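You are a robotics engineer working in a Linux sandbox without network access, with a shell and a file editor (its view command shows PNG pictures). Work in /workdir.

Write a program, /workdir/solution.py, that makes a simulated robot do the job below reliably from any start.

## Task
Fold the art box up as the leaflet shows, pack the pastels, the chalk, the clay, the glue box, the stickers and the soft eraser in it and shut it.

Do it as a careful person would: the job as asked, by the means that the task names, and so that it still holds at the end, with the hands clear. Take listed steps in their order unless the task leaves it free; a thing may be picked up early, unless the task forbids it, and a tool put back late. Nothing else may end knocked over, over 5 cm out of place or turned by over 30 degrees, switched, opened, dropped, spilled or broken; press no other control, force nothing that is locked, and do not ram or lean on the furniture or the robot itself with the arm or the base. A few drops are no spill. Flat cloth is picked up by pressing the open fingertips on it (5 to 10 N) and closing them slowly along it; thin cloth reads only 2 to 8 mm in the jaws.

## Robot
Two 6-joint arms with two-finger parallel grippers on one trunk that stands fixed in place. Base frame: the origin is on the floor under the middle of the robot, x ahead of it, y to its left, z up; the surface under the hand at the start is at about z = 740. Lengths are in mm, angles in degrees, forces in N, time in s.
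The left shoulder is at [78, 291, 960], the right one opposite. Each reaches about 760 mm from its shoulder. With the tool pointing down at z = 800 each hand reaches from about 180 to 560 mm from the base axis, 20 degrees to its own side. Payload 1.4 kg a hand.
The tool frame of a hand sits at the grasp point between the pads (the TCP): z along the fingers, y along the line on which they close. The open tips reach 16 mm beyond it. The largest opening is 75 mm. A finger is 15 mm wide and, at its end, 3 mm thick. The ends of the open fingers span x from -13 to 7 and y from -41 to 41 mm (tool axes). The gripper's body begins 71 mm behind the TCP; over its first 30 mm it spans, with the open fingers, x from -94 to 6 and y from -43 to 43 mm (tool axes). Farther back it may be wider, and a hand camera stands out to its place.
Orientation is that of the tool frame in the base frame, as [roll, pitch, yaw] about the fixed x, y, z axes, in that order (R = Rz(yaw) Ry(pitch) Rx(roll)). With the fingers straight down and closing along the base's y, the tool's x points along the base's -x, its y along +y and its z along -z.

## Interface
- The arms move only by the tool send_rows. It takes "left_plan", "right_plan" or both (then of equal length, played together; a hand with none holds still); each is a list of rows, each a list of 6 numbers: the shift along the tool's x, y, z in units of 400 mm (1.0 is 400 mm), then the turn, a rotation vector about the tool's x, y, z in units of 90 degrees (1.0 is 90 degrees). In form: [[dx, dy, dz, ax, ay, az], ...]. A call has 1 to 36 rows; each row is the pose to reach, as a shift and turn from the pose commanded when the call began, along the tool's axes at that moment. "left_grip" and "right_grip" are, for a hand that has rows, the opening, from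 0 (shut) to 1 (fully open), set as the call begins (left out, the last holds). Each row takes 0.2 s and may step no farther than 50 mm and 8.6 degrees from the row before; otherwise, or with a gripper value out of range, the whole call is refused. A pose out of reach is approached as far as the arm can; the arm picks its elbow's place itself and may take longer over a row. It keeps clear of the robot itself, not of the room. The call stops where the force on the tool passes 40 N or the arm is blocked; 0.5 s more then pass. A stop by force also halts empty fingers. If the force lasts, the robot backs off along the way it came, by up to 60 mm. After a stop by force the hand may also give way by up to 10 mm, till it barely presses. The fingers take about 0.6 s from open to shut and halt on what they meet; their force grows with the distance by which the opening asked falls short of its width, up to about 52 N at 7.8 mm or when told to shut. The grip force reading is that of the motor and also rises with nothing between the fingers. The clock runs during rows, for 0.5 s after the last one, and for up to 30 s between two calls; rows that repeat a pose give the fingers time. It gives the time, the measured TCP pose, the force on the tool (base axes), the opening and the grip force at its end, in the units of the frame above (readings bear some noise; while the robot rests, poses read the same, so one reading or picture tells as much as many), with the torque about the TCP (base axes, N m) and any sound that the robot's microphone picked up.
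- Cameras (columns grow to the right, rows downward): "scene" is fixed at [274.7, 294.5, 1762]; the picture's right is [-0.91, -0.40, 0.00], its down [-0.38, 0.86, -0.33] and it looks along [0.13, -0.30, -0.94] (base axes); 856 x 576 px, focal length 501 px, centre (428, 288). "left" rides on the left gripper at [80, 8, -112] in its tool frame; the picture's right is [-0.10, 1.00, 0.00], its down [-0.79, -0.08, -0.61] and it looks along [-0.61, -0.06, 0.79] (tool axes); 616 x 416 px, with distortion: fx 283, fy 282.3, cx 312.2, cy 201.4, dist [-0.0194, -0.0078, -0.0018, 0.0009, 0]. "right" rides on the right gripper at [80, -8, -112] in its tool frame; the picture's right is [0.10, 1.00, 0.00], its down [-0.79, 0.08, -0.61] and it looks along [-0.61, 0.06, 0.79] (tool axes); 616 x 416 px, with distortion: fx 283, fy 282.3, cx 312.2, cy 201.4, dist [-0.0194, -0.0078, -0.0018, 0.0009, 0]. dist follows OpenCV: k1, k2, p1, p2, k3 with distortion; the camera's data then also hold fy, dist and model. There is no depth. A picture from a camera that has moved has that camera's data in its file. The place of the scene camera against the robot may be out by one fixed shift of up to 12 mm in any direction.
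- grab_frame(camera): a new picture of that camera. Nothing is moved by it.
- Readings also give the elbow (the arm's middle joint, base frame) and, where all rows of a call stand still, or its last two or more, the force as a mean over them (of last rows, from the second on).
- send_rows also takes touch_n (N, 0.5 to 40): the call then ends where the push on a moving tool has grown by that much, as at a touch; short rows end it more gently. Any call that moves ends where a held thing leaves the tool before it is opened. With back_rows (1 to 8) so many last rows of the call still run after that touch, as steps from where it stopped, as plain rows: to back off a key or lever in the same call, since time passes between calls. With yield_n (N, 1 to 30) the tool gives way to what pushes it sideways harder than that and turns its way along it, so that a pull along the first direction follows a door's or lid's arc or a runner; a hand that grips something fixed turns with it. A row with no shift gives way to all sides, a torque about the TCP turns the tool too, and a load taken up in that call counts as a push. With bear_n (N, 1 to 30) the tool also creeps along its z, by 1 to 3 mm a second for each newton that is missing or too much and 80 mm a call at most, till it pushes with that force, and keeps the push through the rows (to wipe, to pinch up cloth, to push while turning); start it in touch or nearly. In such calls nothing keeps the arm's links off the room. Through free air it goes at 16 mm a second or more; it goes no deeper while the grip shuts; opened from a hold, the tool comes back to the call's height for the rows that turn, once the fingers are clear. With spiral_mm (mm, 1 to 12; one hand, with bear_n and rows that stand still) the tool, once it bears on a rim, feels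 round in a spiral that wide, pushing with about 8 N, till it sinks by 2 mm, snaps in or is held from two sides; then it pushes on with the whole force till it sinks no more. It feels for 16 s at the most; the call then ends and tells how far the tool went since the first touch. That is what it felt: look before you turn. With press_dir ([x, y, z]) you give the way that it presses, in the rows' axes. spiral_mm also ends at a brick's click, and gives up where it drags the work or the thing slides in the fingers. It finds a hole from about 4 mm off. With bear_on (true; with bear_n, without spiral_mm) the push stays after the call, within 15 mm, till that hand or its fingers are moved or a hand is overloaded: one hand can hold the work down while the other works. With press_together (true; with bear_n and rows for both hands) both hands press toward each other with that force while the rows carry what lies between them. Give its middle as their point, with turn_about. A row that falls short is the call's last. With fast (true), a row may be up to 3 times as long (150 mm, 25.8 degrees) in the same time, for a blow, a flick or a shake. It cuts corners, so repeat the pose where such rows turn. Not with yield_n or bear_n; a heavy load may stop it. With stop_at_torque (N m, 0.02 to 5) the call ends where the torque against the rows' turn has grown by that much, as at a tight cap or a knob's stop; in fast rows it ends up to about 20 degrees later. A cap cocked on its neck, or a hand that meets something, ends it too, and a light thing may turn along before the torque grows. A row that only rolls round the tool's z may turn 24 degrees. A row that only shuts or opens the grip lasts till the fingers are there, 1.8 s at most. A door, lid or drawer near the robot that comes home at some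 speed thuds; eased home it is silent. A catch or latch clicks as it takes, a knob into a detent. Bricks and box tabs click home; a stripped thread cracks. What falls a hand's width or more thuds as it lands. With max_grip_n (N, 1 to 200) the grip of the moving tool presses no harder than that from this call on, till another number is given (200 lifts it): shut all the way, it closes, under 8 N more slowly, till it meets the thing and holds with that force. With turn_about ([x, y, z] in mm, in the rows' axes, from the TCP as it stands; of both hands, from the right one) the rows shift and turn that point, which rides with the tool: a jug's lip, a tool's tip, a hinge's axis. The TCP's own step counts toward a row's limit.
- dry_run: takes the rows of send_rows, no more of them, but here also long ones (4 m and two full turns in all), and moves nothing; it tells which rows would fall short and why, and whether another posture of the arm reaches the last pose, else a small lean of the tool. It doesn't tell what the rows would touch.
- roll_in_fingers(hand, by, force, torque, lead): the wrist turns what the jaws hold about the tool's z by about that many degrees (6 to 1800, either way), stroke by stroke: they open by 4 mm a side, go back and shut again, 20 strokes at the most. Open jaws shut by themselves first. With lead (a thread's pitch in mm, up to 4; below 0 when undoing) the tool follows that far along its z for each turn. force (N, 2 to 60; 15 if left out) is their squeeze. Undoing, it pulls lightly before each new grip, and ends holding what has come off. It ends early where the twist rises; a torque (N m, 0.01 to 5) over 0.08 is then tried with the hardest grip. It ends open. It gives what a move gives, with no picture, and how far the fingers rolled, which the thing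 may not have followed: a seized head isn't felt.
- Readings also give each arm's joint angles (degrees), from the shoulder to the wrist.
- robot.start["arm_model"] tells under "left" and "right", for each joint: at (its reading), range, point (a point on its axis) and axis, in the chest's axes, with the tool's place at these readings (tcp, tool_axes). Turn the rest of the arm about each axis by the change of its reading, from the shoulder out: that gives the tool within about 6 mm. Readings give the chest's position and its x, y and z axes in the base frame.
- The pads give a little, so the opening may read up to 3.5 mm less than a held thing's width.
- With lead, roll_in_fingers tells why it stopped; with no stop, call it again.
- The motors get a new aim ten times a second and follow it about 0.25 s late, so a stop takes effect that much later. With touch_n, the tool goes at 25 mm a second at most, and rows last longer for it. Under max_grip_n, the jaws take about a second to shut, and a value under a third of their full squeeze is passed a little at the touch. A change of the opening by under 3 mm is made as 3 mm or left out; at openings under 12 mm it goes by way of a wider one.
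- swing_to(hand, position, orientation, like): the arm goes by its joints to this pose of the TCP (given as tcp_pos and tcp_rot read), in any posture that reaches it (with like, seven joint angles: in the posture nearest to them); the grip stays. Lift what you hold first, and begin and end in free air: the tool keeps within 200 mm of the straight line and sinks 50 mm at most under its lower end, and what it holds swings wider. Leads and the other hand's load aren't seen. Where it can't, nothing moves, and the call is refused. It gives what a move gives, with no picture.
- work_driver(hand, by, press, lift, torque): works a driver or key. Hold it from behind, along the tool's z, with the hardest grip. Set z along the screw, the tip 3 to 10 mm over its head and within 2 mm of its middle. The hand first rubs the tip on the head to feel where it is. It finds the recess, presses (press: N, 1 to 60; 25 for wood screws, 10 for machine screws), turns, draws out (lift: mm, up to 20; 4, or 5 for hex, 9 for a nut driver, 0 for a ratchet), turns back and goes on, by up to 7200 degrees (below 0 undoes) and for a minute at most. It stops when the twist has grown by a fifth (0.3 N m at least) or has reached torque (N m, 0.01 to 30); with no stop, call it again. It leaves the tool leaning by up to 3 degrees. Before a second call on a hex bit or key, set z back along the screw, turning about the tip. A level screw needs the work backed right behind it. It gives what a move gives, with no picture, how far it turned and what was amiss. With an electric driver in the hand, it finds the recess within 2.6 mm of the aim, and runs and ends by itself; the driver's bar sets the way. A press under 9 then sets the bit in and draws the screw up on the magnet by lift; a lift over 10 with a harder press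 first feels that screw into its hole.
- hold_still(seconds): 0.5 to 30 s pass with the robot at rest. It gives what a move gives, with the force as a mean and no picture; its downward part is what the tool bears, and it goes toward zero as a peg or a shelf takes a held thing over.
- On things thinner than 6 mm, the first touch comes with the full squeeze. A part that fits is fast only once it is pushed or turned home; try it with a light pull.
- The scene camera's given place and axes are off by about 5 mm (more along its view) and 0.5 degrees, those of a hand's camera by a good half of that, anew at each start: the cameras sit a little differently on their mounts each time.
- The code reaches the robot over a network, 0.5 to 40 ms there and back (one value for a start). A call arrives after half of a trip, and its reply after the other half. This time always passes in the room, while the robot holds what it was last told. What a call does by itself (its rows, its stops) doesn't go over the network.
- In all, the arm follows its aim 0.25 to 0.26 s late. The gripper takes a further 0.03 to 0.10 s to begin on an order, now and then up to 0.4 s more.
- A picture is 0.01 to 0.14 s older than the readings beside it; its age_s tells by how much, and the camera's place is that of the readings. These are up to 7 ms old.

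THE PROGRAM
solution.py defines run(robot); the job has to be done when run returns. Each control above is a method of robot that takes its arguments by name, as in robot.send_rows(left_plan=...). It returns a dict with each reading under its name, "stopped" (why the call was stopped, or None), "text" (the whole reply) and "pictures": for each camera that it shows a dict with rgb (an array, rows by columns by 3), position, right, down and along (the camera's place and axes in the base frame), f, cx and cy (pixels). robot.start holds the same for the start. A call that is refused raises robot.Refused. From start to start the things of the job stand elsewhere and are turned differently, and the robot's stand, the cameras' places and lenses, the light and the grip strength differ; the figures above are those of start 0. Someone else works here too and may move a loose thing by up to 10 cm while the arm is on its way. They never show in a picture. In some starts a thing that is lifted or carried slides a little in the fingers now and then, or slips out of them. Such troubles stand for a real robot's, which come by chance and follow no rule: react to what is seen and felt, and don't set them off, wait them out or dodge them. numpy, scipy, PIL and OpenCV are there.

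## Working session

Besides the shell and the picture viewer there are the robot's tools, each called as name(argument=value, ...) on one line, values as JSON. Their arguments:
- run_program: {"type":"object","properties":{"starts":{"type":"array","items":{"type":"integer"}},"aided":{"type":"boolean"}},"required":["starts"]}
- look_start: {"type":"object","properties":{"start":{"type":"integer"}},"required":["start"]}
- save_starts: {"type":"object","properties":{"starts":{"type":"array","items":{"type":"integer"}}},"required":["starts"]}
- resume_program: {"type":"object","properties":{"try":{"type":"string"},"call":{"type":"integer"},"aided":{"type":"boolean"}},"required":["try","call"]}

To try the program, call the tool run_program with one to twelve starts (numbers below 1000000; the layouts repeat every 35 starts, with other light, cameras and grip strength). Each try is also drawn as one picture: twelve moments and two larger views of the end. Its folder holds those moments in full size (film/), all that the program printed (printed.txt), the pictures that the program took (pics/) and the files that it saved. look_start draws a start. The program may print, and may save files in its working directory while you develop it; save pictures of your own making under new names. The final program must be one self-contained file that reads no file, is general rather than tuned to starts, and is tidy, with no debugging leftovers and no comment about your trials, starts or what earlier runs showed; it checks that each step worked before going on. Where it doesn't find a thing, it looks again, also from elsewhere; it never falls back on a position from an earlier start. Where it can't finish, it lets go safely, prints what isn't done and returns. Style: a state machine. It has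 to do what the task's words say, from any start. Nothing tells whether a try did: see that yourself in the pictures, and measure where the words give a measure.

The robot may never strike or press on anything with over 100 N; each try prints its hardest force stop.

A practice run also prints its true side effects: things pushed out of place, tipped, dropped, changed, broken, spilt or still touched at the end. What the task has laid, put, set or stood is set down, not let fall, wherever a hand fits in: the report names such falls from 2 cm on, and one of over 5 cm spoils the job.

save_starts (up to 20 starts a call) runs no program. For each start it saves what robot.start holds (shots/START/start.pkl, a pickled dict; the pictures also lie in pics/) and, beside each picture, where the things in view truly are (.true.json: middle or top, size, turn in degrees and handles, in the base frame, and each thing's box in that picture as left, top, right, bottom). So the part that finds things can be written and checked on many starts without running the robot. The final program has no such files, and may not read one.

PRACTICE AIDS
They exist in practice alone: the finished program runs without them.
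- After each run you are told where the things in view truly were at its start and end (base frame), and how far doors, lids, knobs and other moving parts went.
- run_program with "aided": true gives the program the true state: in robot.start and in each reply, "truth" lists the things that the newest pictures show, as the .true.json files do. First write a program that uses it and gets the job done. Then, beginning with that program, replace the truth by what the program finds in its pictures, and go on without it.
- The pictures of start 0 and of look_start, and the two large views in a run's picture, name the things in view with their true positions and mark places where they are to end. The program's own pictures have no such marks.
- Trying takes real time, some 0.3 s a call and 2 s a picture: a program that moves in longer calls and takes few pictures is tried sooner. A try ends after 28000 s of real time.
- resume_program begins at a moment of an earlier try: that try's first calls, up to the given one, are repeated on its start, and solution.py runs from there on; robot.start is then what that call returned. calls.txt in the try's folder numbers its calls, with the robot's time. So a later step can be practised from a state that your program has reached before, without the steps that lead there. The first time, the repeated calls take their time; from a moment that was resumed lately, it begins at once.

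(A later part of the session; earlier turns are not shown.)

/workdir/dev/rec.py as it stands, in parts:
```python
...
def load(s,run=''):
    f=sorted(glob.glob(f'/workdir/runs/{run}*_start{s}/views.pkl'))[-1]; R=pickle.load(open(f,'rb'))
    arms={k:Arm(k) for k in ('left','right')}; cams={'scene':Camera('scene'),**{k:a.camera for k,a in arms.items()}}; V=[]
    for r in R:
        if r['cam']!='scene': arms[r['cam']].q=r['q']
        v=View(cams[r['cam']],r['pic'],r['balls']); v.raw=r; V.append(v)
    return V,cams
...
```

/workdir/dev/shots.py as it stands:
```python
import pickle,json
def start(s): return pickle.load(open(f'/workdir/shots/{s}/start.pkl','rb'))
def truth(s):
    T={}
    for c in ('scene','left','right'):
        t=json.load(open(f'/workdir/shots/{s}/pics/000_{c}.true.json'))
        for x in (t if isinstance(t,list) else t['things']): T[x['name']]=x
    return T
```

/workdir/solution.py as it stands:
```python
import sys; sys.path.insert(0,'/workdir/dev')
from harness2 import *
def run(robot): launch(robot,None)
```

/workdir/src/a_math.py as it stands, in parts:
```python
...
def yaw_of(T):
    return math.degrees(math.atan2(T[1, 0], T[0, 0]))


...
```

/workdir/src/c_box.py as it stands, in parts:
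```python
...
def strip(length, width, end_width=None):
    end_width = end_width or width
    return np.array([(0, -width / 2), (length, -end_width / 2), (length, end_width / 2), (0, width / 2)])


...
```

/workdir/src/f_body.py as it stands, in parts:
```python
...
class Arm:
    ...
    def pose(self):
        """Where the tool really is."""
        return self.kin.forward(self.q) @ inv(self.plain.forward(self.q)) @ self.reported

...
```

```bash
cd /workdir; python3 - <<'E'
import re
for l in open('/tmp/all1.txt'):
    n=l.split()[0]; i=l.find('[pack]')
    tail=l[i:] if i>0 else l[-150:]
    tail=re.sub(r'CLOSE \w+ -[12] \[[^\]]*\] ?','',tail); tail=re.sub(r'array|\[pack\] ?','',tail)
    print(n,l.count('[fold_wings]'),re.sub(r' +',' ',tail).strip()[:260])
E
```

```text
0 4 [shut_lid] plan 8
1 4 [shut_lid] plan 8
2 4 [shut_lid] plan 8
3 4 [shut_lid] plan 8
4 0 4 (3s) [plan_work] FAIL there is no room to fold the box 0 721
5 4 [shut_lid] plan -5 (([ 345., -155.]), -30)
6 4 rake chalk [275. 279.] [281. 319.] CLOSE left -6 [-233.8 340.3 59. ] [shut_lid] plan 8
7 0 7 (3s) [plan_work] FAIL there is no room to fold the box 0 992
8 4 rake pastels [ 650. -228.] [ 550. -231.] CLOSE right -4 [279.7 33. 58.7] rake glue box [653. 434.] [615. 422.] CLOSE left -4 [ 77.7 672.2 61.7] rake glue box [530. 280.] [400. 280.] rake glue box [400. 280.] [300. 280.] CLOSE left -3 [-168.3 401.2 58. ] route 
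9 0 9 (3s) [plan_work] FAIL there is no room to fold the box 1 925
10 0 10 (3s) [plan_work] FAIL there is no room to fold the box 0 1752
11 4 FAIL the soft eraser cannot be moved to a better place
12 4 rake clay [672. 400.] [549. 358.] [shut_lid] plan 8
13 4 [shut_lid] plan 8
14 4 [shut_lid] plan 8
15 4 [shut_lid] plan 8
16 0 16 (3s) [plan_work] work 4.9 [ 400. -140.] -15 ['soft eraser'] 0 right [7] FAIL the soft eraser cannot be moved to a better place
17 4 [shut_lid] plan 8
18 4 [shut_lid] plan 8
19 0 19 (3s) [plan_work] FAIL there is no room to fold the box 1 925
20 4 [shut_lid] plan 8
21 4 FAIL the chalk cannot be moved to a better place
22 4 [shut_lid] plan 8
23 4 [shut_lid] plan 8
24 0 24 (3s) [plan_work] FAIL there is no room to fold the box 0 180
25 4 [shut_lid] plan 8
26 4 [shut_lid] plan 8
27 4 [shut_lid] plan 8
28 0 0 right [2] rake soft eraser [ 474. -297.] [ 376. -316.] CLOSE right -6 [-225.5 -140. 54. ] FAIL the soft eraser cannot be moved to a better place
29 4 [shut_lid] plan 8
30 4 rake glue box [331. 416.] [314. 318.] CLOSE left -5 [-190.5 410.1 59.8] CLOSE right -10 [-194.4 354.1 8.8] CLOSE right -13 [-194.4 354.1 48.8] route right -12 [shut_lid] plan 8
31 0 31 (3s) [plan_work] FAIL there is no room to fold the box 1 925
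32 4 [shut_lid] plan 8
33 4 rake pastels [627. 258.] [527. 342.] FAIL the clay cannot be moved to a better place
34 4 rake glue box [450. 460.] [450. 360.] CLOSE left -3 [-67.4 449.7 58. ] rake glue box [450. 360.] [410. 360.] CLOSE left -6 [-48.1 412.2 58. ]
```

```bash
cd /workdir/dev; python3 - <<'E'
from mk2 import *
import io
for n in range(35):
    d=pickle.load(open(f'/tmp/fake/{n}.pkl','rb')); b=d['box']; t=d['table']
    print(n,d['mirror'],b.floor[:2,3].round().astype(int),round(yaw_of(b.floor)),'edge',round(t.pose[0,3]),round(yaw_of(t.pose)),[(w[:2].round().astype(int).tolist(),round(e)) for w,e in t.walls],' '.join(f"{k[:2]}({v.pose[0,3]:.0f},{v.pose[1,3]:.0f})" for k,v in d['blocks'].items() if k!='table'))
E
```

```text
0 1 [523 -47] -22 edge 305 0 [([0, -1], 472)] pa(557,374) gl(397,-404) st(399,-304) ch(407,266) cl(367,392) so(659,-300)
1 1 [451 -93] -18 edge 255 0 [([0, 1], 800), ([0, -1], 476)] pa(402,380) gl(311,-371) st(406,-365) ch(520,353) cl(404,477) so(561,-368)
2 1 [399 -88] 6 edge 255 0 [([0, 1], 736), ([0, -1], 520)] pa(450,363) gl(565,-395) st(347,-390) ch(532,271) cl(630,369) so(431,-406)
3 1 [386 -65] 33 edge 205 0 [([0, 1], 788), ([0, -1], 472)] pa(287,365) gl(523,-315) st(295,-345) ch(549,138) cl(525,376) so(560,-407)
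4 1 [ 420 -366] -38 edge 264 -36 [([1, -1], 964), ([1, 1], 822), ([-1, -1], 445)] pa(653,64) gl(88,-512) st(216,-611) ch(702,-84) cl(505,8) so(337,-622)
5 1 [386 -16] 12 edge 205 0 [([0, -1], 424)] pa(308,534) gl(357,-349) st(542,-322) ch(392,419) cl(587,338) so(304,-258)
6 1 [364 -77] -25 edge 205 0 [([0, -1], 472)] pa(409,345) gl(327,-342) st(458,-423) ch(275,279) cl(665,237) so(491,-295)
7 1 [ 358 -341] -66 edge 229 -42 [([1, -1], 987), ([-1, -1], 407)] pa(771,-144) gl(379,-687) st(67,-482) ch(713,35) cl(643,-70) so(321,-582)
8 -1 [410  90] 28 edge 205 0 [([0, 1], 576), ([0, -1], 664)] pa(650,-228) gl(653,434) st(511,399) ch(373,-310) cl(471,-400) so(573,313)
9 1 [484 -66] -26 edge 305 0 [([0, -1], 476)] pa(411,366) gl(431,-383) st(698,-311) ch(622,353) cl(399,245) so(597,-404)
10 1 [ 413 -158] 36 edge 205 0 [([0, 1], 796), ([0, -1], 580)] pa(297,263) gl(354,-446) st(443,-480) ch(615,295) cl(410,275) so(526,-393)
11 1 [ 510 -111] -23 edge 305 0 [([0, 1], 760), ([0, -1], 472)] pa(383,380) gl(399,-425) st(594,-390) ch(523,324) cl(714,280) so(737,-361)
12 1 [472 -49] 26 edge 255 0 [([0, 1], 760), ([0, -1], 472)] pa(367,434) gl(669,-236) st(702,-348) ch(509,328) cl(672,400) so(531,-335)
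13 1 [ 450 -109] 5 edge 305 0 [([0, 1], 768), ([0, -1], 524)] pa(441,440) gl(431,-386) st(711,-451) ch(491,299) cl(621,215) so(645,-360)
14 1 [403  -8] 13 edge 255 0 [([0, -1], 472)] pa(376,423) gl(393,-315) st(608,-388) ch(529,366) cl(485,473) so(532,-308)
15 1 [398 -75] 10 edge 255 0 [([0, 1], 768), ([0, -1], 472)] pa(432,431) gl(322,-381) st(505,-386) ch(446,319) cl(551,182) so(516,-298)
16 1 [ 413 -116] 26 edge 255 0 [([0, -1], 524)] pa(370,312) gl(652,-415) st(485,-396) ch(500,343) cl(652,404) so(301,-321)
17 1 [388 -19] 33 edge 205 0 [([0, -1], 476)] pa(285,435) gl(310,-338) st(481,-402) ch(553,328) cl(459,424) so(403,-310)
18 1 [391  58] 0 edge 255 0 [([0, -1], 424)] pa(464,501) gl(668,-281) st(513,-237) ch(658,325) cl(620,460) so(329,-288)
19 1 [ 503 -105] -13 edge 305 0 [([0, -1], 576)] pa(371,359) gl(514,-483) st(756,-469) ch(490,315) cl(389,228) so(618,-385)
20 1 [ 421 -136] -25 edge 255 0 [([0, -1], 524)] pa(622,241) gl(300,-379) st(565,-382) ch(446,326) cl(467,427) so(365,-464)
21 1 [ 521 -101] 13 edge 255 0 [([0, -1], 528)] pa(505,368) gl(631,-330) st(392,-435) ch(744,279) cl(345,253) so(316,-442)
22 1 [367 -99] 20 edge 205 0 [([0, 1], 664), ([0, -1], 576)] pa(367,368) gl(310,-465) st(540,-366) ch(525,301) cl(529,175) so(444,-350)
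23 1 [ 450 -146] -5 edge 255 0 [([0, -1], 528)] pa(320,320) gl(484,-450) st(621,-453) ch(648,294) cl(432,372) so(311,-321)
24 1 [ 503 -173] -14 edge 355 0 [([0, -1], 576)] pa(449,272) gl(444,-465) st(687,-364) ch(554,245) cl(717,295) so(741,-478)
25 1 [ 461 -111] -1 edge 255 0 [([0, 1], 776), ([0, -1], 524)] pa(312,308) gl(413,-396) st(310,-307) ch(594,296) cl(423,337) so(554,-418)
26 1 [413 -97] 5 edge 205 0 [([0, -1], 476)] pa(298,365) gl(300,-426) st(551,-339) ch(516,477) cl(406,323) so(462,-436)
27 1 [ 442 -141] -20 edge 255 0 [([0, 1], 804), ([0, -1], 528)] pa(545,348) gl(338,-437) st(428,-464) ch(389,285) cl(651,312) so(694,-342)
28 1 [542 -69] 32 edge 305 0 [([0, 1], 800), ([0, -1], 476)] pa(424,344) gl(368,-396) st(523,-392) ch(527,341) cl(458,469) so(474,-297)
29 1 [463 -37] 22 edge 305 0 [([0, -1], 472)] pa(392,411) gl(420,-359) st(533,-353) ch(503,341) cl(614,285) so(644,-244)
30 -1 [480 -93] 0 edge 255 0 [([0, 1], 528)] pa(323,-320) gl(331,416) st(627,324) ch(426,-375) cl(690,-363) so(475,385)
31 1 [499 -80] -20 edge 305 0 [([0, 1], 776), ([0, -1], 476)] pa(372,261) gl(371,-305) st(537,-365) ch(472,391) cl(684,344) so(463,-440)
32 1 [430  37] 26 edge 255 0 [([0, -1], 424)] pa(370,458) gl(372,-308) st(313,-214) ch(594,517) cl(584,346) so(454,-322)
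33 1 [ 446 -127] 5 edge 355 0 [([0, 1], 660), ([0, -1], 572)] pa(627,258) gl(328,-363) st(618,-516) ch(398,320) cl(621,105) so(505,-418)
34 1 [525  17] 25 edge 355 0 [([0, -1], 424)] pa(571,425) gl(441,-227) st(672,-303) ch(699,429) cl(635,314) so(430,-304)
```

```bash
cd /workdir; ls; ls src dev; wc -l src/*.py; ls runs | tail -20
```

```text
bak
dev
pics
runs
shots
solution.py
src
start0
dev:
__pycache__
all.py
base.py
c1.py
coll.py
core.py
e1.py
e2.py
e3.py
e4.py
e5.py
e6.py
e7.py
fake.py
geo.py
harness.py
harness2.py
job.py
l.sh
lib.py
log.txt
mk.py
mk2.py
mock.py
mot.py
ov.py
p1.py
q1.py
q2.py
q3.py
q4.py
q5.py
rec.py
save.sh
shots.py
show.py
t1.py
t10.py
t11.py
t12.py
t13.py
t14.py
t15.py
t16.py
t2.py
t3.py
t4.py
t5.py
t6.py
t7.py
t8.py
t9.py
top.py
top2.py
usex.sh
v1.py
v10.py
v11.py
v12.py
v13.py
v14.py
v2.py
v3.py
v4.py
v5.py
v6.py
v7.py
v8.py
v9.py
x.py

src:
a_math.py
b_arm.py
c_box.py
d_view.py
e_track.py
e_where.py
f_body.py
h_moves.py
i_survey.py
j_work.py
k_job.py
   116 src/a_math.py
   123 src/b_arm.py
    92 src/c_box.py
   116 src/d_view.py
   216 src/e_track.py
   198 src/e_where.py
   230 src/f_body.py
   290 src/h_moves.py
   136 src/i_survey.py
   317 src/j_work.py
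   266 src/k_job.py
  2100 total
042_start2
043_start2
044_start25
045_start1
045_start12
045_start14
045_start30
046_start1
046_start12
047_start12
048_start12
049_start1
050_start1
051_start1
052_start1
052_start12
053_start1
054_start1
055_start1
056_start1
```

```bash
cd /workdir; cat src/a_math.py src/b_arm.py src/c_box.py src/d_view.py
```

```text
"""Folds the art box from its flat blank, packs six things in it and shuts it.

Lengths are in mm, angles in degrees and forces in N. A pose is a 4 x 4 matrix.
"""
import contextlib
import copy
import functools
import itertools
import math
from collections import Counter, namedtuple

import cv2
import numpy as np
from scipy import ndimage, optimize
from scipy.spatial.transform import Rotation

# ---------------------------------------------------------------- geometry

DOWN = np.array([0.0, 0.0, -1.0])


def sin(angle):
    return np.sin(np.radians(angle))


def cos(angle):
    return np.cos(np.radians(angle))


def unit(v):
    v = np.asarray(v, float)
    return v / np.linalg.norm(v, axis=-1, keepdims=True)


def rotv(v):
    """The rotation matrix of a rotation vector in radians."""
    return cv2.Rodrigues(np.asarray(v, float))[0]


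def logr(R):
    return Rotation.from_matrix(R).as_rotvec()


def Rx(angle):
    return rotv([math.radians(angle), 0, 0])


def Ry(angle):
    return rotv([0, math.radians(angle), 0])


def Rz(angle):
    return rotv([0, 0, math.radians(angle)])


def pose(p=(0, 0, 0), R=np.eye(3)):
    T = np.eye(4)
    T[:3, :3], T[:3, 3] = R, p
    return T


def inv(T):
    return pose(-T[:3, :3].T @ T[:3, 3], T[:3, :3].T)


def app(T, points):
    return np.asarray(points, float) @ T[:3, :3].T + T[:3, 3]


def up(T, height):
    return pose([0, 0, height]) @ T


def about(point, R):
    """The motion that turns by R about a point."""
    return pose(point, R) @ pose(-np.asarray(point, float))


def aim(z, x):
    """The orientation with this z axis and its x axis as near as can be to x."""
    z = unit(z)
    x = unit(np.asarray(x, float) - z * np.dot(x, z))
    return np.c_[x, np.cross(z, x), z]


def blend(A, B, part):
    return pose(A[:3, 3] + part * (B[:3, 3] - A[:3, 3]), A[:3, :3] @ rotv(part * logr(A[:3, :3].T @ B[:3, :3])))


def gap(A, B):
    """The distance and the angle between two poses."""
    trace = np.trace(A[:3, :3].T @ B[:3, :3])
    return np.array([np.linalg.norm(A[:3, 3] - B[:3, 3]), math.degrees(math.acos(np.clip((trace - 1) / 2, -1, 1)))])


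def yaw_of(T):
    return math.degrees(math.atan2(T[1, 0], T[0, 0]))


def wrap(angle, period=360):
    return (angle + period / 2) % period - period / 2


def outside(outline, points):
    """How far each point lies outside a convex outline; below 0 inside it."""
    sides = np.roll(outline, -1, 0) - outline
    rel = points[..., None, :2] - outline
    turns = sides[:, 0] * rel[..., 1] - sides[:, 1] * rel[..., 0]
    inside = (turns >= 0).all(-1) | (turns <= 0).all(-1)
    along = np.clip((rel * sides).sum(-1) / (sides * sides).sum(1), 0, 1)
    nearest = np.linalg.norm(rel - along[..., None] * sides, axis=-1).min(-1)
    return np.where(inside, -nearest, nearest)


def rectangle(length, width):
    return np.array([(-1, -1), (1, -1), (1, 1), (-1, 1)]) * [length / 2, width / 2]


# ---------------------------------------------------------------- the arms

JOINTS = [0, 1, 3, 4, 5, 6]  # where the six joints stand among the seven readings
LIMITS = np.array([[-148, 173], [-88, 118], [2, 175], [-88, 88], [2, 178], [-118, 118.0]])
STIFFNESS = np.array([80, 80, 80, 10, 10, 10.0])  # N m per radian
FLEX = np.array([0.06, 0.06, 0.06, 0.6, 0.6, 0.6])  # degrees per N m that the readings do not show
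HOME, LEAN = np.array([10, 25, 90, 65, 90, 10.0]), -0.7
SHOULDER, UPPER_ARM, FOREARM, WRIST_LINK, FOREARM_BEND = 20.0, 264.0, 252.2, 74.1, 13.76
WRIST = np.array([-44.1, 0, -166.2])  # the wrist's centre in the tool frame
TIP = np.array([0, 0, 14.0])  # the fingertips in the tool frame
TRUNK = np.array([[-110, -455, 825.0], [155, 455, 890.0]])  # the slab that carries both arms
FINGER_BALLS = 28


def tip_at(point, R, offset=TIP):
    """The tool pose that puts a point of the tool at a point in the room."""
    return pose(np.asarray(point, float) - R @ np.asarray(offset, float), R)


def sag(q):
    """By how much the arm's weight bends each joint beyond its reading."""
    _, q2, q3, q4, q5, _ = np.moveaxis(q, -1, 0)
    wrist = sin(q2 + q3 + q4) * (1.02 + 0.45 * sin(q5))
    elbow = wrist + 4.94 * sin(q2 + q3 - FOREARM_BEND)
    torques = 0 * q2, elbow + 8.41 * sin(q2), elbow, wrist, -0.45 * cos(q2 + q3 + q4) * cos(q5), 0 * q2
    return np.stack(torques, -1) * FLEX


class Kinematics:
    """One arm in closed form. Every method also takes stacks of postures or poses.

    Without errors it is the arm as its readings have it. The errors are six offsets of the joints, how far the tool
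    then lies from its reading in the posture HOME, and how the whole arm leans about x and y.
    """

    def __init__(self, side, errors=None):
        self.side, self.sign, self.errors = side, 1 if side == 'right' else -1, errors
        self.base, self.stand = np.array([60, -300.0 * self.sign, 960]), np.eye(4)
        if errors is not None:
            read, bent = Kinematics(side).forward(HOME)[:3, 3], self.forward(HOME)[:3, 3]
            self.stand = pose(read + errors[6:9], Rx(errors[9]) @ Ry(errors[10] + LEAN)) @ pose(-bent)

    def bend(self, q):
        """What the joints' true angles have over their readings."""
        return 0 if self.errors is None else self.errors[:6] + sag(q) - sag(HOME)

    def chain(self, q):
        """The tool's pose, a point on each joint's axis and the axes."""
        q1, q2, q3, q4, q5, q6 = np.moveaxis((q + self.bend(q))[..., None], -2, 0)
        upward = np.zeros_like(q1) + [0, 0, 1.0]
        out = cos(q1) * [1, 0, 0] + self.sign * sin(q1) * [0, 1, 0]
        across = np.cross(upward, out)

        def way(pitch):
            return out * sin(pitch) + upward * cos(pitch)

        shoulder = self.base + SHOULDER * out
        elbow = shoulder + UPPER_ARM * way(q2)
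        forearm = elbow + FOREARM * way(q2 + q3 - FOREARM_BEND)
        link, swivel = way(q2 + q3 + q4), way(q2 + q3 + q4 + 90)
        wrist = forearm + WRIST_LINK * link
        z = link * sin(q5) + self.sign * across * cos(q5)
        x = swivel * cos(q6) + self.sign * np.cross(z, swivel) * sin(q6)
        T = np.zeros(z.shape[:-1] + (4, 4))
        T[..., :3, :3] = np.stack([x, np.cross(z, x), z], -1)
        T[..., :3, 3] = wrist - T[..., :3, :3] @ WRIST
        T[..., 3, 3] = 1
        points = np.stack([self.base + 0 * out, shoulder, elbow, forearm, wrist, wrist], -2)
        axes = np.stack([self.sign * upward, across, across, across, self.sign * swivel, self.sign * z], -2)
        return self.stand @ T, app(self.stand, points), axes @ self.stand[:3, :3].T

    def forward(self, q):
        return self.chain(q)[0]

    def inverse(self, T):
        """The joint angles for a tool pose and their least distance from a limit; below 0 it is out of reach."""
        T = inv(self.stand) @ T
        wx, wy, wz = np.moveaxis(T[..., :3, :3] @ WRIST + T[..., :3, 3] - self.base, -1, 0)
        bearing = np.arctan2(wy, wx)
        c, s = np.cos(bearing), np.sin(bearing)
        (x0, x1, x2), (z0, z1, z2) = [(c * T[..., 0, k] + s * T[..., 1, k], c * T[..., 1, k] - s * T[..., 0, k],
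                                       T[..., 2, k]) for k in (0, 2)]
        pitch = np.arctan2(z0, z2) % (2 * np.pi)
        cp, sp = np.cos(pitch), np.sin(pitch)
        reach, height = np.hypot(wx, wy) - SHOULDER - WRIST_LINK * sp, wz - WRIST_LINK * cp
        span = np.hypot(reach, height)
        bend = np.arccos(np.clip((span ** 2 - UPPER_ARM ** 2 - FOREARM ** 2) / (2 * UPPER_ARM * FOREARM), -1, 1))
        q2 = np.arctan2(reach, height) - np.arctan2(FOREARM * np.sin(bend), UPPER_ARM + FOREARM * np.cos(bend))
        q3 = bend + math.radians(FOREARM_BEND)
        q5 = np.arccos(np.clip(self.sign * z1, -1, 1))
        q6 = np.arctan2(self.sign * (x1 * (z2 * cp + z0 * sp) - z1 * (x0 * sp + x2 * cp)), x0 * cp - x2 * sp)
        q = np.degrees(np.stack([self.sign * bearing, q2, q3, pitch - q2 - q3, q5, q6], -1))
        q = q - self.bend(q)
        slack = np.minimum(q - LIMITS[:, 0], LIMITS[:, 1] - q).min(-1)
        return q, np.minimum(slack, (UPPER_ARM + FOREARM - 4 - span) / 2)

    def hand(self, opening):
        """Balls (x, y, z, radius) that fill the hand, in the tool frame; the fingers come first."""
        layers = ((10, (-5, 3), 3), (0, (-13, 1), 4.5), (-15, (-24, -12, 0), 6.5),
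                  (-32, (-36, -19, -3), 10), (-50, (-50, -29, -8), 14), (-61, (-80,), 11))
        balls = [(x, side * (opening / 2 + r), z, r) for side in (-1, 1) for z, xs, r in layers for x in xs]
        balls += [(x, y, -84, 20) for x in (-76, -44, -12) for y in (-26, 0, 26)]
        balls += [(-44, 0, z, 36) for z in (-125, -160, -185)]
        balls += [(x, -self.sign * y, z, r) for x, y, z, r in ((80, 8, -112, 19), (45, 5, -118, 9), (15, 2, -124, 9))]
        return np.array(balls, float)

    def balls(self, q, opening):
        """The centres of the balls that fill the hand and the arm, and their radii; the last one is the shoulder."""
        T, points, axes = self.chain(q)
        hand = self.hand(0)
        spread = np.multiply.outer(opening, (np.arange(len(hand)) < FINGER_BALLS)[:, None] * np.sign(hand[:, :3]) * [0, 0.5, 0])
        _, _, elbow, forearm, wrist, _ = np.moveaxis(points, -2, 0)
        shoulder, back = points[..., 1, :], -self.sign * axes[..., 4, :]
        over = unit(np.cross(forearm - elbow, axes[..., 2, :]))
        links = [(forearm + (elbow - forearm) * part + over * rise, r) for part, rise, r in
                 ((0, 0, 42), (0.2, 12, 36), (0.4, 24, 36), (0.6, 36, 38), (0.8, 48, 42), (1, 20, 55))]
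        links += [(wrist + back * 55, 38), (forearm + back * 45, 34)]
        links += [(elbow + (shoulder - elbow) * part, 46) for part in (0.3, 0.55, 0.8)] + [(points[..., 0, :], 62)]
        centres = (hand[:, :3] + spread) @ np.swapaxes(T[..., :3, :3], -1, -2) + T[..., None, :3, 3]
        centres = np.concatenate([centres, np.stack([p for p, _ in links], -2)], -2)
        return centres, np.r_[hand[:, 3], [r for _, r in links]]


# ---------------------------------------------------------------- the box

TABLE, CARD = 740.0, 2.8
Panel = namedtuple('Panel', 'parent hinge heading outline')


def strip(length, width, end_width=None):
    end_width = end_width or width
    return np.array([(0, -width / 2), (length, -end_width / 2), (length, end_width / 2), (0, width / 2)])


def flipped(outline):
    return outline[::-1] * [1, -1]


EAR = np.array([(0, -23.2), (59.9, -23.2), (59.9, 14.5), (39.9, 24.5), (0, 24.5)])
WING = np.array([(0, -75.5), (12.9, -71.8), (27.9, -56.4), (44.6, -26.8), (44.6, 57.8), (0, 75.3)])

# The box's frame lies in the middle of its floor, x across the box and y toward the lid. A panel's frame lies in
# the middle of its crease, u away from the crease, v along it and n toward the inside. Hinge and heading place the
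# crease on the parent. The near side is the one toward the robot.
PANELS = {
    'floor': Panel(None, (0, 0), 0, rectangle(203, 173.2)),
    'far': Panel('floor', (101.5, 0), 0, strip(52.8, 166.4)),
    'near': Panel('floor', (-101.5, 0), 180, strip(52.8, 166.4)),
    'far_front_ear': Panel('far', (26.4, -83.2), -90, EAR),
    'far_back_ear': Panel('far', (26.4, 83.2), 90, flipped(EAR)),
    'near_front_ear': Panel('near', (26.4, 83.2), 90, flipped(EAR)),
    'near_back_ear': Panel('near', (26.4, -83.2), -90, EAR),
    'front': Panel('floor', (0, -86.6), -90, strip(53.1, 203)),
    'top': Panel('front', (53.1, 0), 0, strip(6.8, 198)),
    'inner': Panel('top', (6.8, 0), 0, strip(50.1, 197.2, 191.4)),
    'back': Panel('floor', (0, 86.6), 90, strip(53.1, 203)),
    'lid': Panel('back', (53.1, 0), 0, strip(163.1, 194.2)),
    'flap': Panel('lid', (163.1, 0), 0, strip(45, 184.4, 160.6)),
    'far_wing': Panel('lid', (81.5, -97.1), -90, WING),
    'near_wing': Panel('lid', (81.5, 97.1), 90, flipped(WING)),
}


class Box:
    """Where the box's floor is and how far each crease is folded."""

    def __init__(self, floor, angles=()):
        self.floor = floor
        self.angles = {**dict.fromkeys(list(PANELS)[1:], 0.0), **dict(angles)}
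        self.frames = {'floor': floor}

    def but(self, floor=None, **angles):
        return Box(self.floor if floor is None else floor, {**self.angles, **angles})

    def __getitem__(self, name):
        """The pose of a panel."""
        if name not in self.frames:
            panel = PANELS[name]
            self.frames[name] = self[panel.parent] @ pose([*panel.hinge, 0], Rz(panel.heading) @ Ry(-self.angles[name]))
        return self.frames[name]

    def corners(self, name):
        outline = PANELS[name].outline
        return app(self[name], np.c_[outline, np.zeros(len(outline))])

    def room(self, centres, radii, skip=(), touching=()):
        """The distance of each ball from the nearest panel, up to 40 mm; the panels in touching leave the fingers out."""
        room = np.full(centres.shape[:-1], 40.0)
        radii = np.broadcast_to(radii, room.shape)
        for name, panel in PANELS.items():
            if name not in skip:
                local = app(inv(self[name]), centres)
                low, high = panel.outline.min(0), panel.outline.max(0)
                near = np.linalg.norm(local - np.clip(local, [*low, 0], [*high, 0]), axis=-1) - radii < 40
                near[..., :FINGER_BALLS] &= name not in touching
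                local = local[near]
                distance = np.hypot(np.maximum(outside(panel.outline, local), 0), local[:, 2])
                room[near] = np.minimum(room[near], distance - radii[near] - CARD / 2)
        return room


def on_table(x, y, yaw):
    """The pose of the box's floor lying on the table."""
    return pose([x, y, TABLE + CARD / 2], Rz(yaw))


def pinch(u, v, slant, camera):
    """A grip in a panel's frame: the fingertips at (u, v), the hand leaning from u toward v by slant.

    The hand's camera is on the side of v with camera = 1 and on the other with -1.
    """
    c, s = cos(slant), sin(slant)
    return tip_at([u, v, 0], aim([-c, -s, 0], [-s * camera, c * camera, 0]))


# ---------------------------------------------------------------- pictures

# A hue is (log red / green, log blue / green). All but the wood's own are taken relative to the table's wood.
WOOD_HUE, CARD_HUE = np.array([0.21, -0.34]), np.array([-0.2, 0.29])


def twist(v):
    """The motion of a small shift and a turn in degrees."""
    return pose(v[:3], rotv(np.radians(v[3:])))


def untwist(T):
    return np.r_[T[:3, 3], np.degrees(logr(T[:3, :3]))]


def sample(image, pixels):
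    """An image's values at a grid of places between its pixels."""
    return cv2.remap(image, pixels.astype(np.float32), None, cv2.INTER_LINEAR, borderMode=cv2.BORDER_CONSTANT)


def reflected(picture):
    """A picture and its camera's data as they would be in the mirrored room."""
    flip, rgb = np.array([1, -1, 1]), picture['rgb'][:, ::-1]
    return {**picture, 'rgb': rgb, 'cx': rgb.shape[1] - 1 - picture['cx'], 'position': picture['position'] * flip,
            'along': picture['along'] * flip, 'right': -picture['right'] * flip,
            'dist': picture.get('dist', np.zeros(5)) * [1, 1, 1, -1, 1]}


class Camera:
    """A camera, what its given place is off by, and the hue that wood has in its pictures."""

    def __init__(self, name, arm=None):
        self.name, self.arm, self.mount, self.wood = name, arm, np.zeros(6), None
        self.seat = self.latest = None  # its pose in the tool frame, and its latest view
        self.wobble = np.repeat([1.5, 0.35] if arm else [0.7, 0.05], 3)  # how far off a single picture may be


class View:
    """A picture, the pose that it was taken from, and which of its pixels are not hidden by the robot."""

    def __init__(self, camera, picture, balls):
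        self.camera, self.q = camera, camera.arm and camera.arm.q
        self.given = pose(picture['position'], aim(picture['along'], picture['right']))
        self.focal = np.array([picture['f'], picture.get('fy', picture['f'])])
        self.centre, self.distortion = np.array([picture['cx'], picture['cy']]), picture.get('dist', np.zeros(5))
        self.pose = self.expected()
        if camera.arm:
            camera.seat = inv(camera.arm.kin.forward(self.q)) @ self.pose
        camera.latest = self
        rgb = np.ascontiguousarray(picture['rgb'], np.float32)
        self.blue = cv2.GaussianBlur(rgb[..., 2], (0, 0), 0.7)
        red, self.light, blue = cv2.split(np.log(cv2.GaussianBlur(rgb, (0, 0), 1) + 4))
        self.hue = cv2.merge([red - self.light, blue - self.light])
        self.free = self.clear_of(*balls)
        if camera.wood is None:
            camera.wood, hues = WOOD_HUE, self.hue[::3, ::3][self.free[::3, ::3] > 0]
            for radius in (0.15, 0.12, 0.1, 0.08, 0.06):
                near = hues[np.linalg.norm(hues - camera.wood, axis=1) < radius]
                camera.wood = np.median(near, 0) if len(near) else camera.wood
        self.hue -= camera.wood
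        self.card, self.wood = self.like(CARD_HUE, 0.3), self.like((0, 0), 0.15)
        self.light -= np.median(np.r_[self.light[::4, ::4][self.wood[::4, ::4] > 0.9], 4.8])
        self.lit_card = self.card * np.clip(self.light / 0.15 + 1, 0, 1)

    def expected(self, mount=None, kin=None):
        """The camera's pose by the calibration."""
        arm, T = self.camera.arm, self.given @ twist(self.camera.mount if mount is None else mount)
        return T if arm is None else (kin or arm.kin).forward(self.q) @ inv(arm.plain.forward(self.q)) @ T

    def like(self, hue, reach):
        """For each pixel 1 if it has this hue, falling to 0 at reach from it."""
        return np.clip(1.5 - 1.5 * cv2.magnitude(*cv2.split(self.hue - np.float32(hue))) / reach, 0, 1)

    def project(self, points):
        """The pixels of points; far outside the picture for what is behind the camera."""
        x, y, z = np.moveaxis(app(inv(self.pose), points), -1, 0)
        x, y = np.where(z > 20, x / np.maximum(z, 20), 9), y / np.maximum(z, 20)
        k1, k2, p1, p2, k3 = self.distortion
        r = np.minimum(x * x + y * y, 3)
        gain = 1 + r * (k1 + r * (k2 + r * k3))
        bent = x * gain + 2 * p1 * x * y + p2 * (r + 2 * x * x), y * gain + p1 * (r + 2 * y * y) + 2 * p2 * x * y
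        return np.stack(bent, -1) * self.focal + self.centre

    def clear_of(self, centres, radii):
        """1 for the pixels that show neither these balls, nor the dark parts next to them, nor the trunk."""
        hidden = np.zeros(self.blue.shape, np.uint8)
        hulls = self.project(centres[:, None] + np.where(radii > 30, 1.3 * radii, radii)[:, None, None] * SPHERE)
        for hull in hulls[app(inv(self.pose), centres)[:, 2] - radii > 20]:
            cv2.fillConvexPoly(hidden, cv2.convexHull(hull.astype(np.int32)), 1)
        if self.camera.arm:
            dark = self.light < np.median(self.light[hidden > 0]) + 0.45
            hidden |= cv2.morphologyEx(cv2.dilate(hidden, np.ones((61, 61))) & dark, cv2.MORPH_OPEN, np.ones((5, 5)))
        slab = self.project(np.array(list(itertools.product(*TRUNK.T))))
        if np.abs(slab).max() < 2000:
            cv2.fillConvexPoly(hidden, cv2.convexHull(slab.astype(np.int32)), 1)
        hidden = cv2.morphologyEx(hidden, cv2.MORPH_CLOSE, np.ones((13, 13)))
        return cv2.erode(1 - hidden, np.ones((7, 7)), borderValue=0).astype(np.float32)

    def steps_across(self, pixels, normals, radius, outline=False):
        """How strong an edge of card there is at each whole pixel within radius along each normal.

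        With outline, only edges count that have something else than card beyond them.
        """
        line = pixels[:, None] + np.arange(-radius - 4, radius + 5)[:, None] * normals[:, None]
        along = normals[:, None, ::-1] * [1.5, -1.5]
        blue = (sample(self.blue, line - along) + sample(self.blue, line) + sample(self.blue, line + along)) / 3
        card, free = sample(self.card, line), sample(self.free, line)
        drop = (blue[:, 2:-4] - blue[:, 4:-2]) / (np.maximum(blue[:, :-6], blue[:, 6:]) + 10)
        if outline:
            drop = np.maximum(drop, 0) * np.clip(1.3 - card[:, 6:], 0, 1)
        return np.maximum(drop, -0.7 * drop) * card[:, :-6] * free[:, :-6] * free[:, 6:]


SPHERE = unit([p for p in itertools.product((-1, 0, 1), repeat=3) if any(p)])
```

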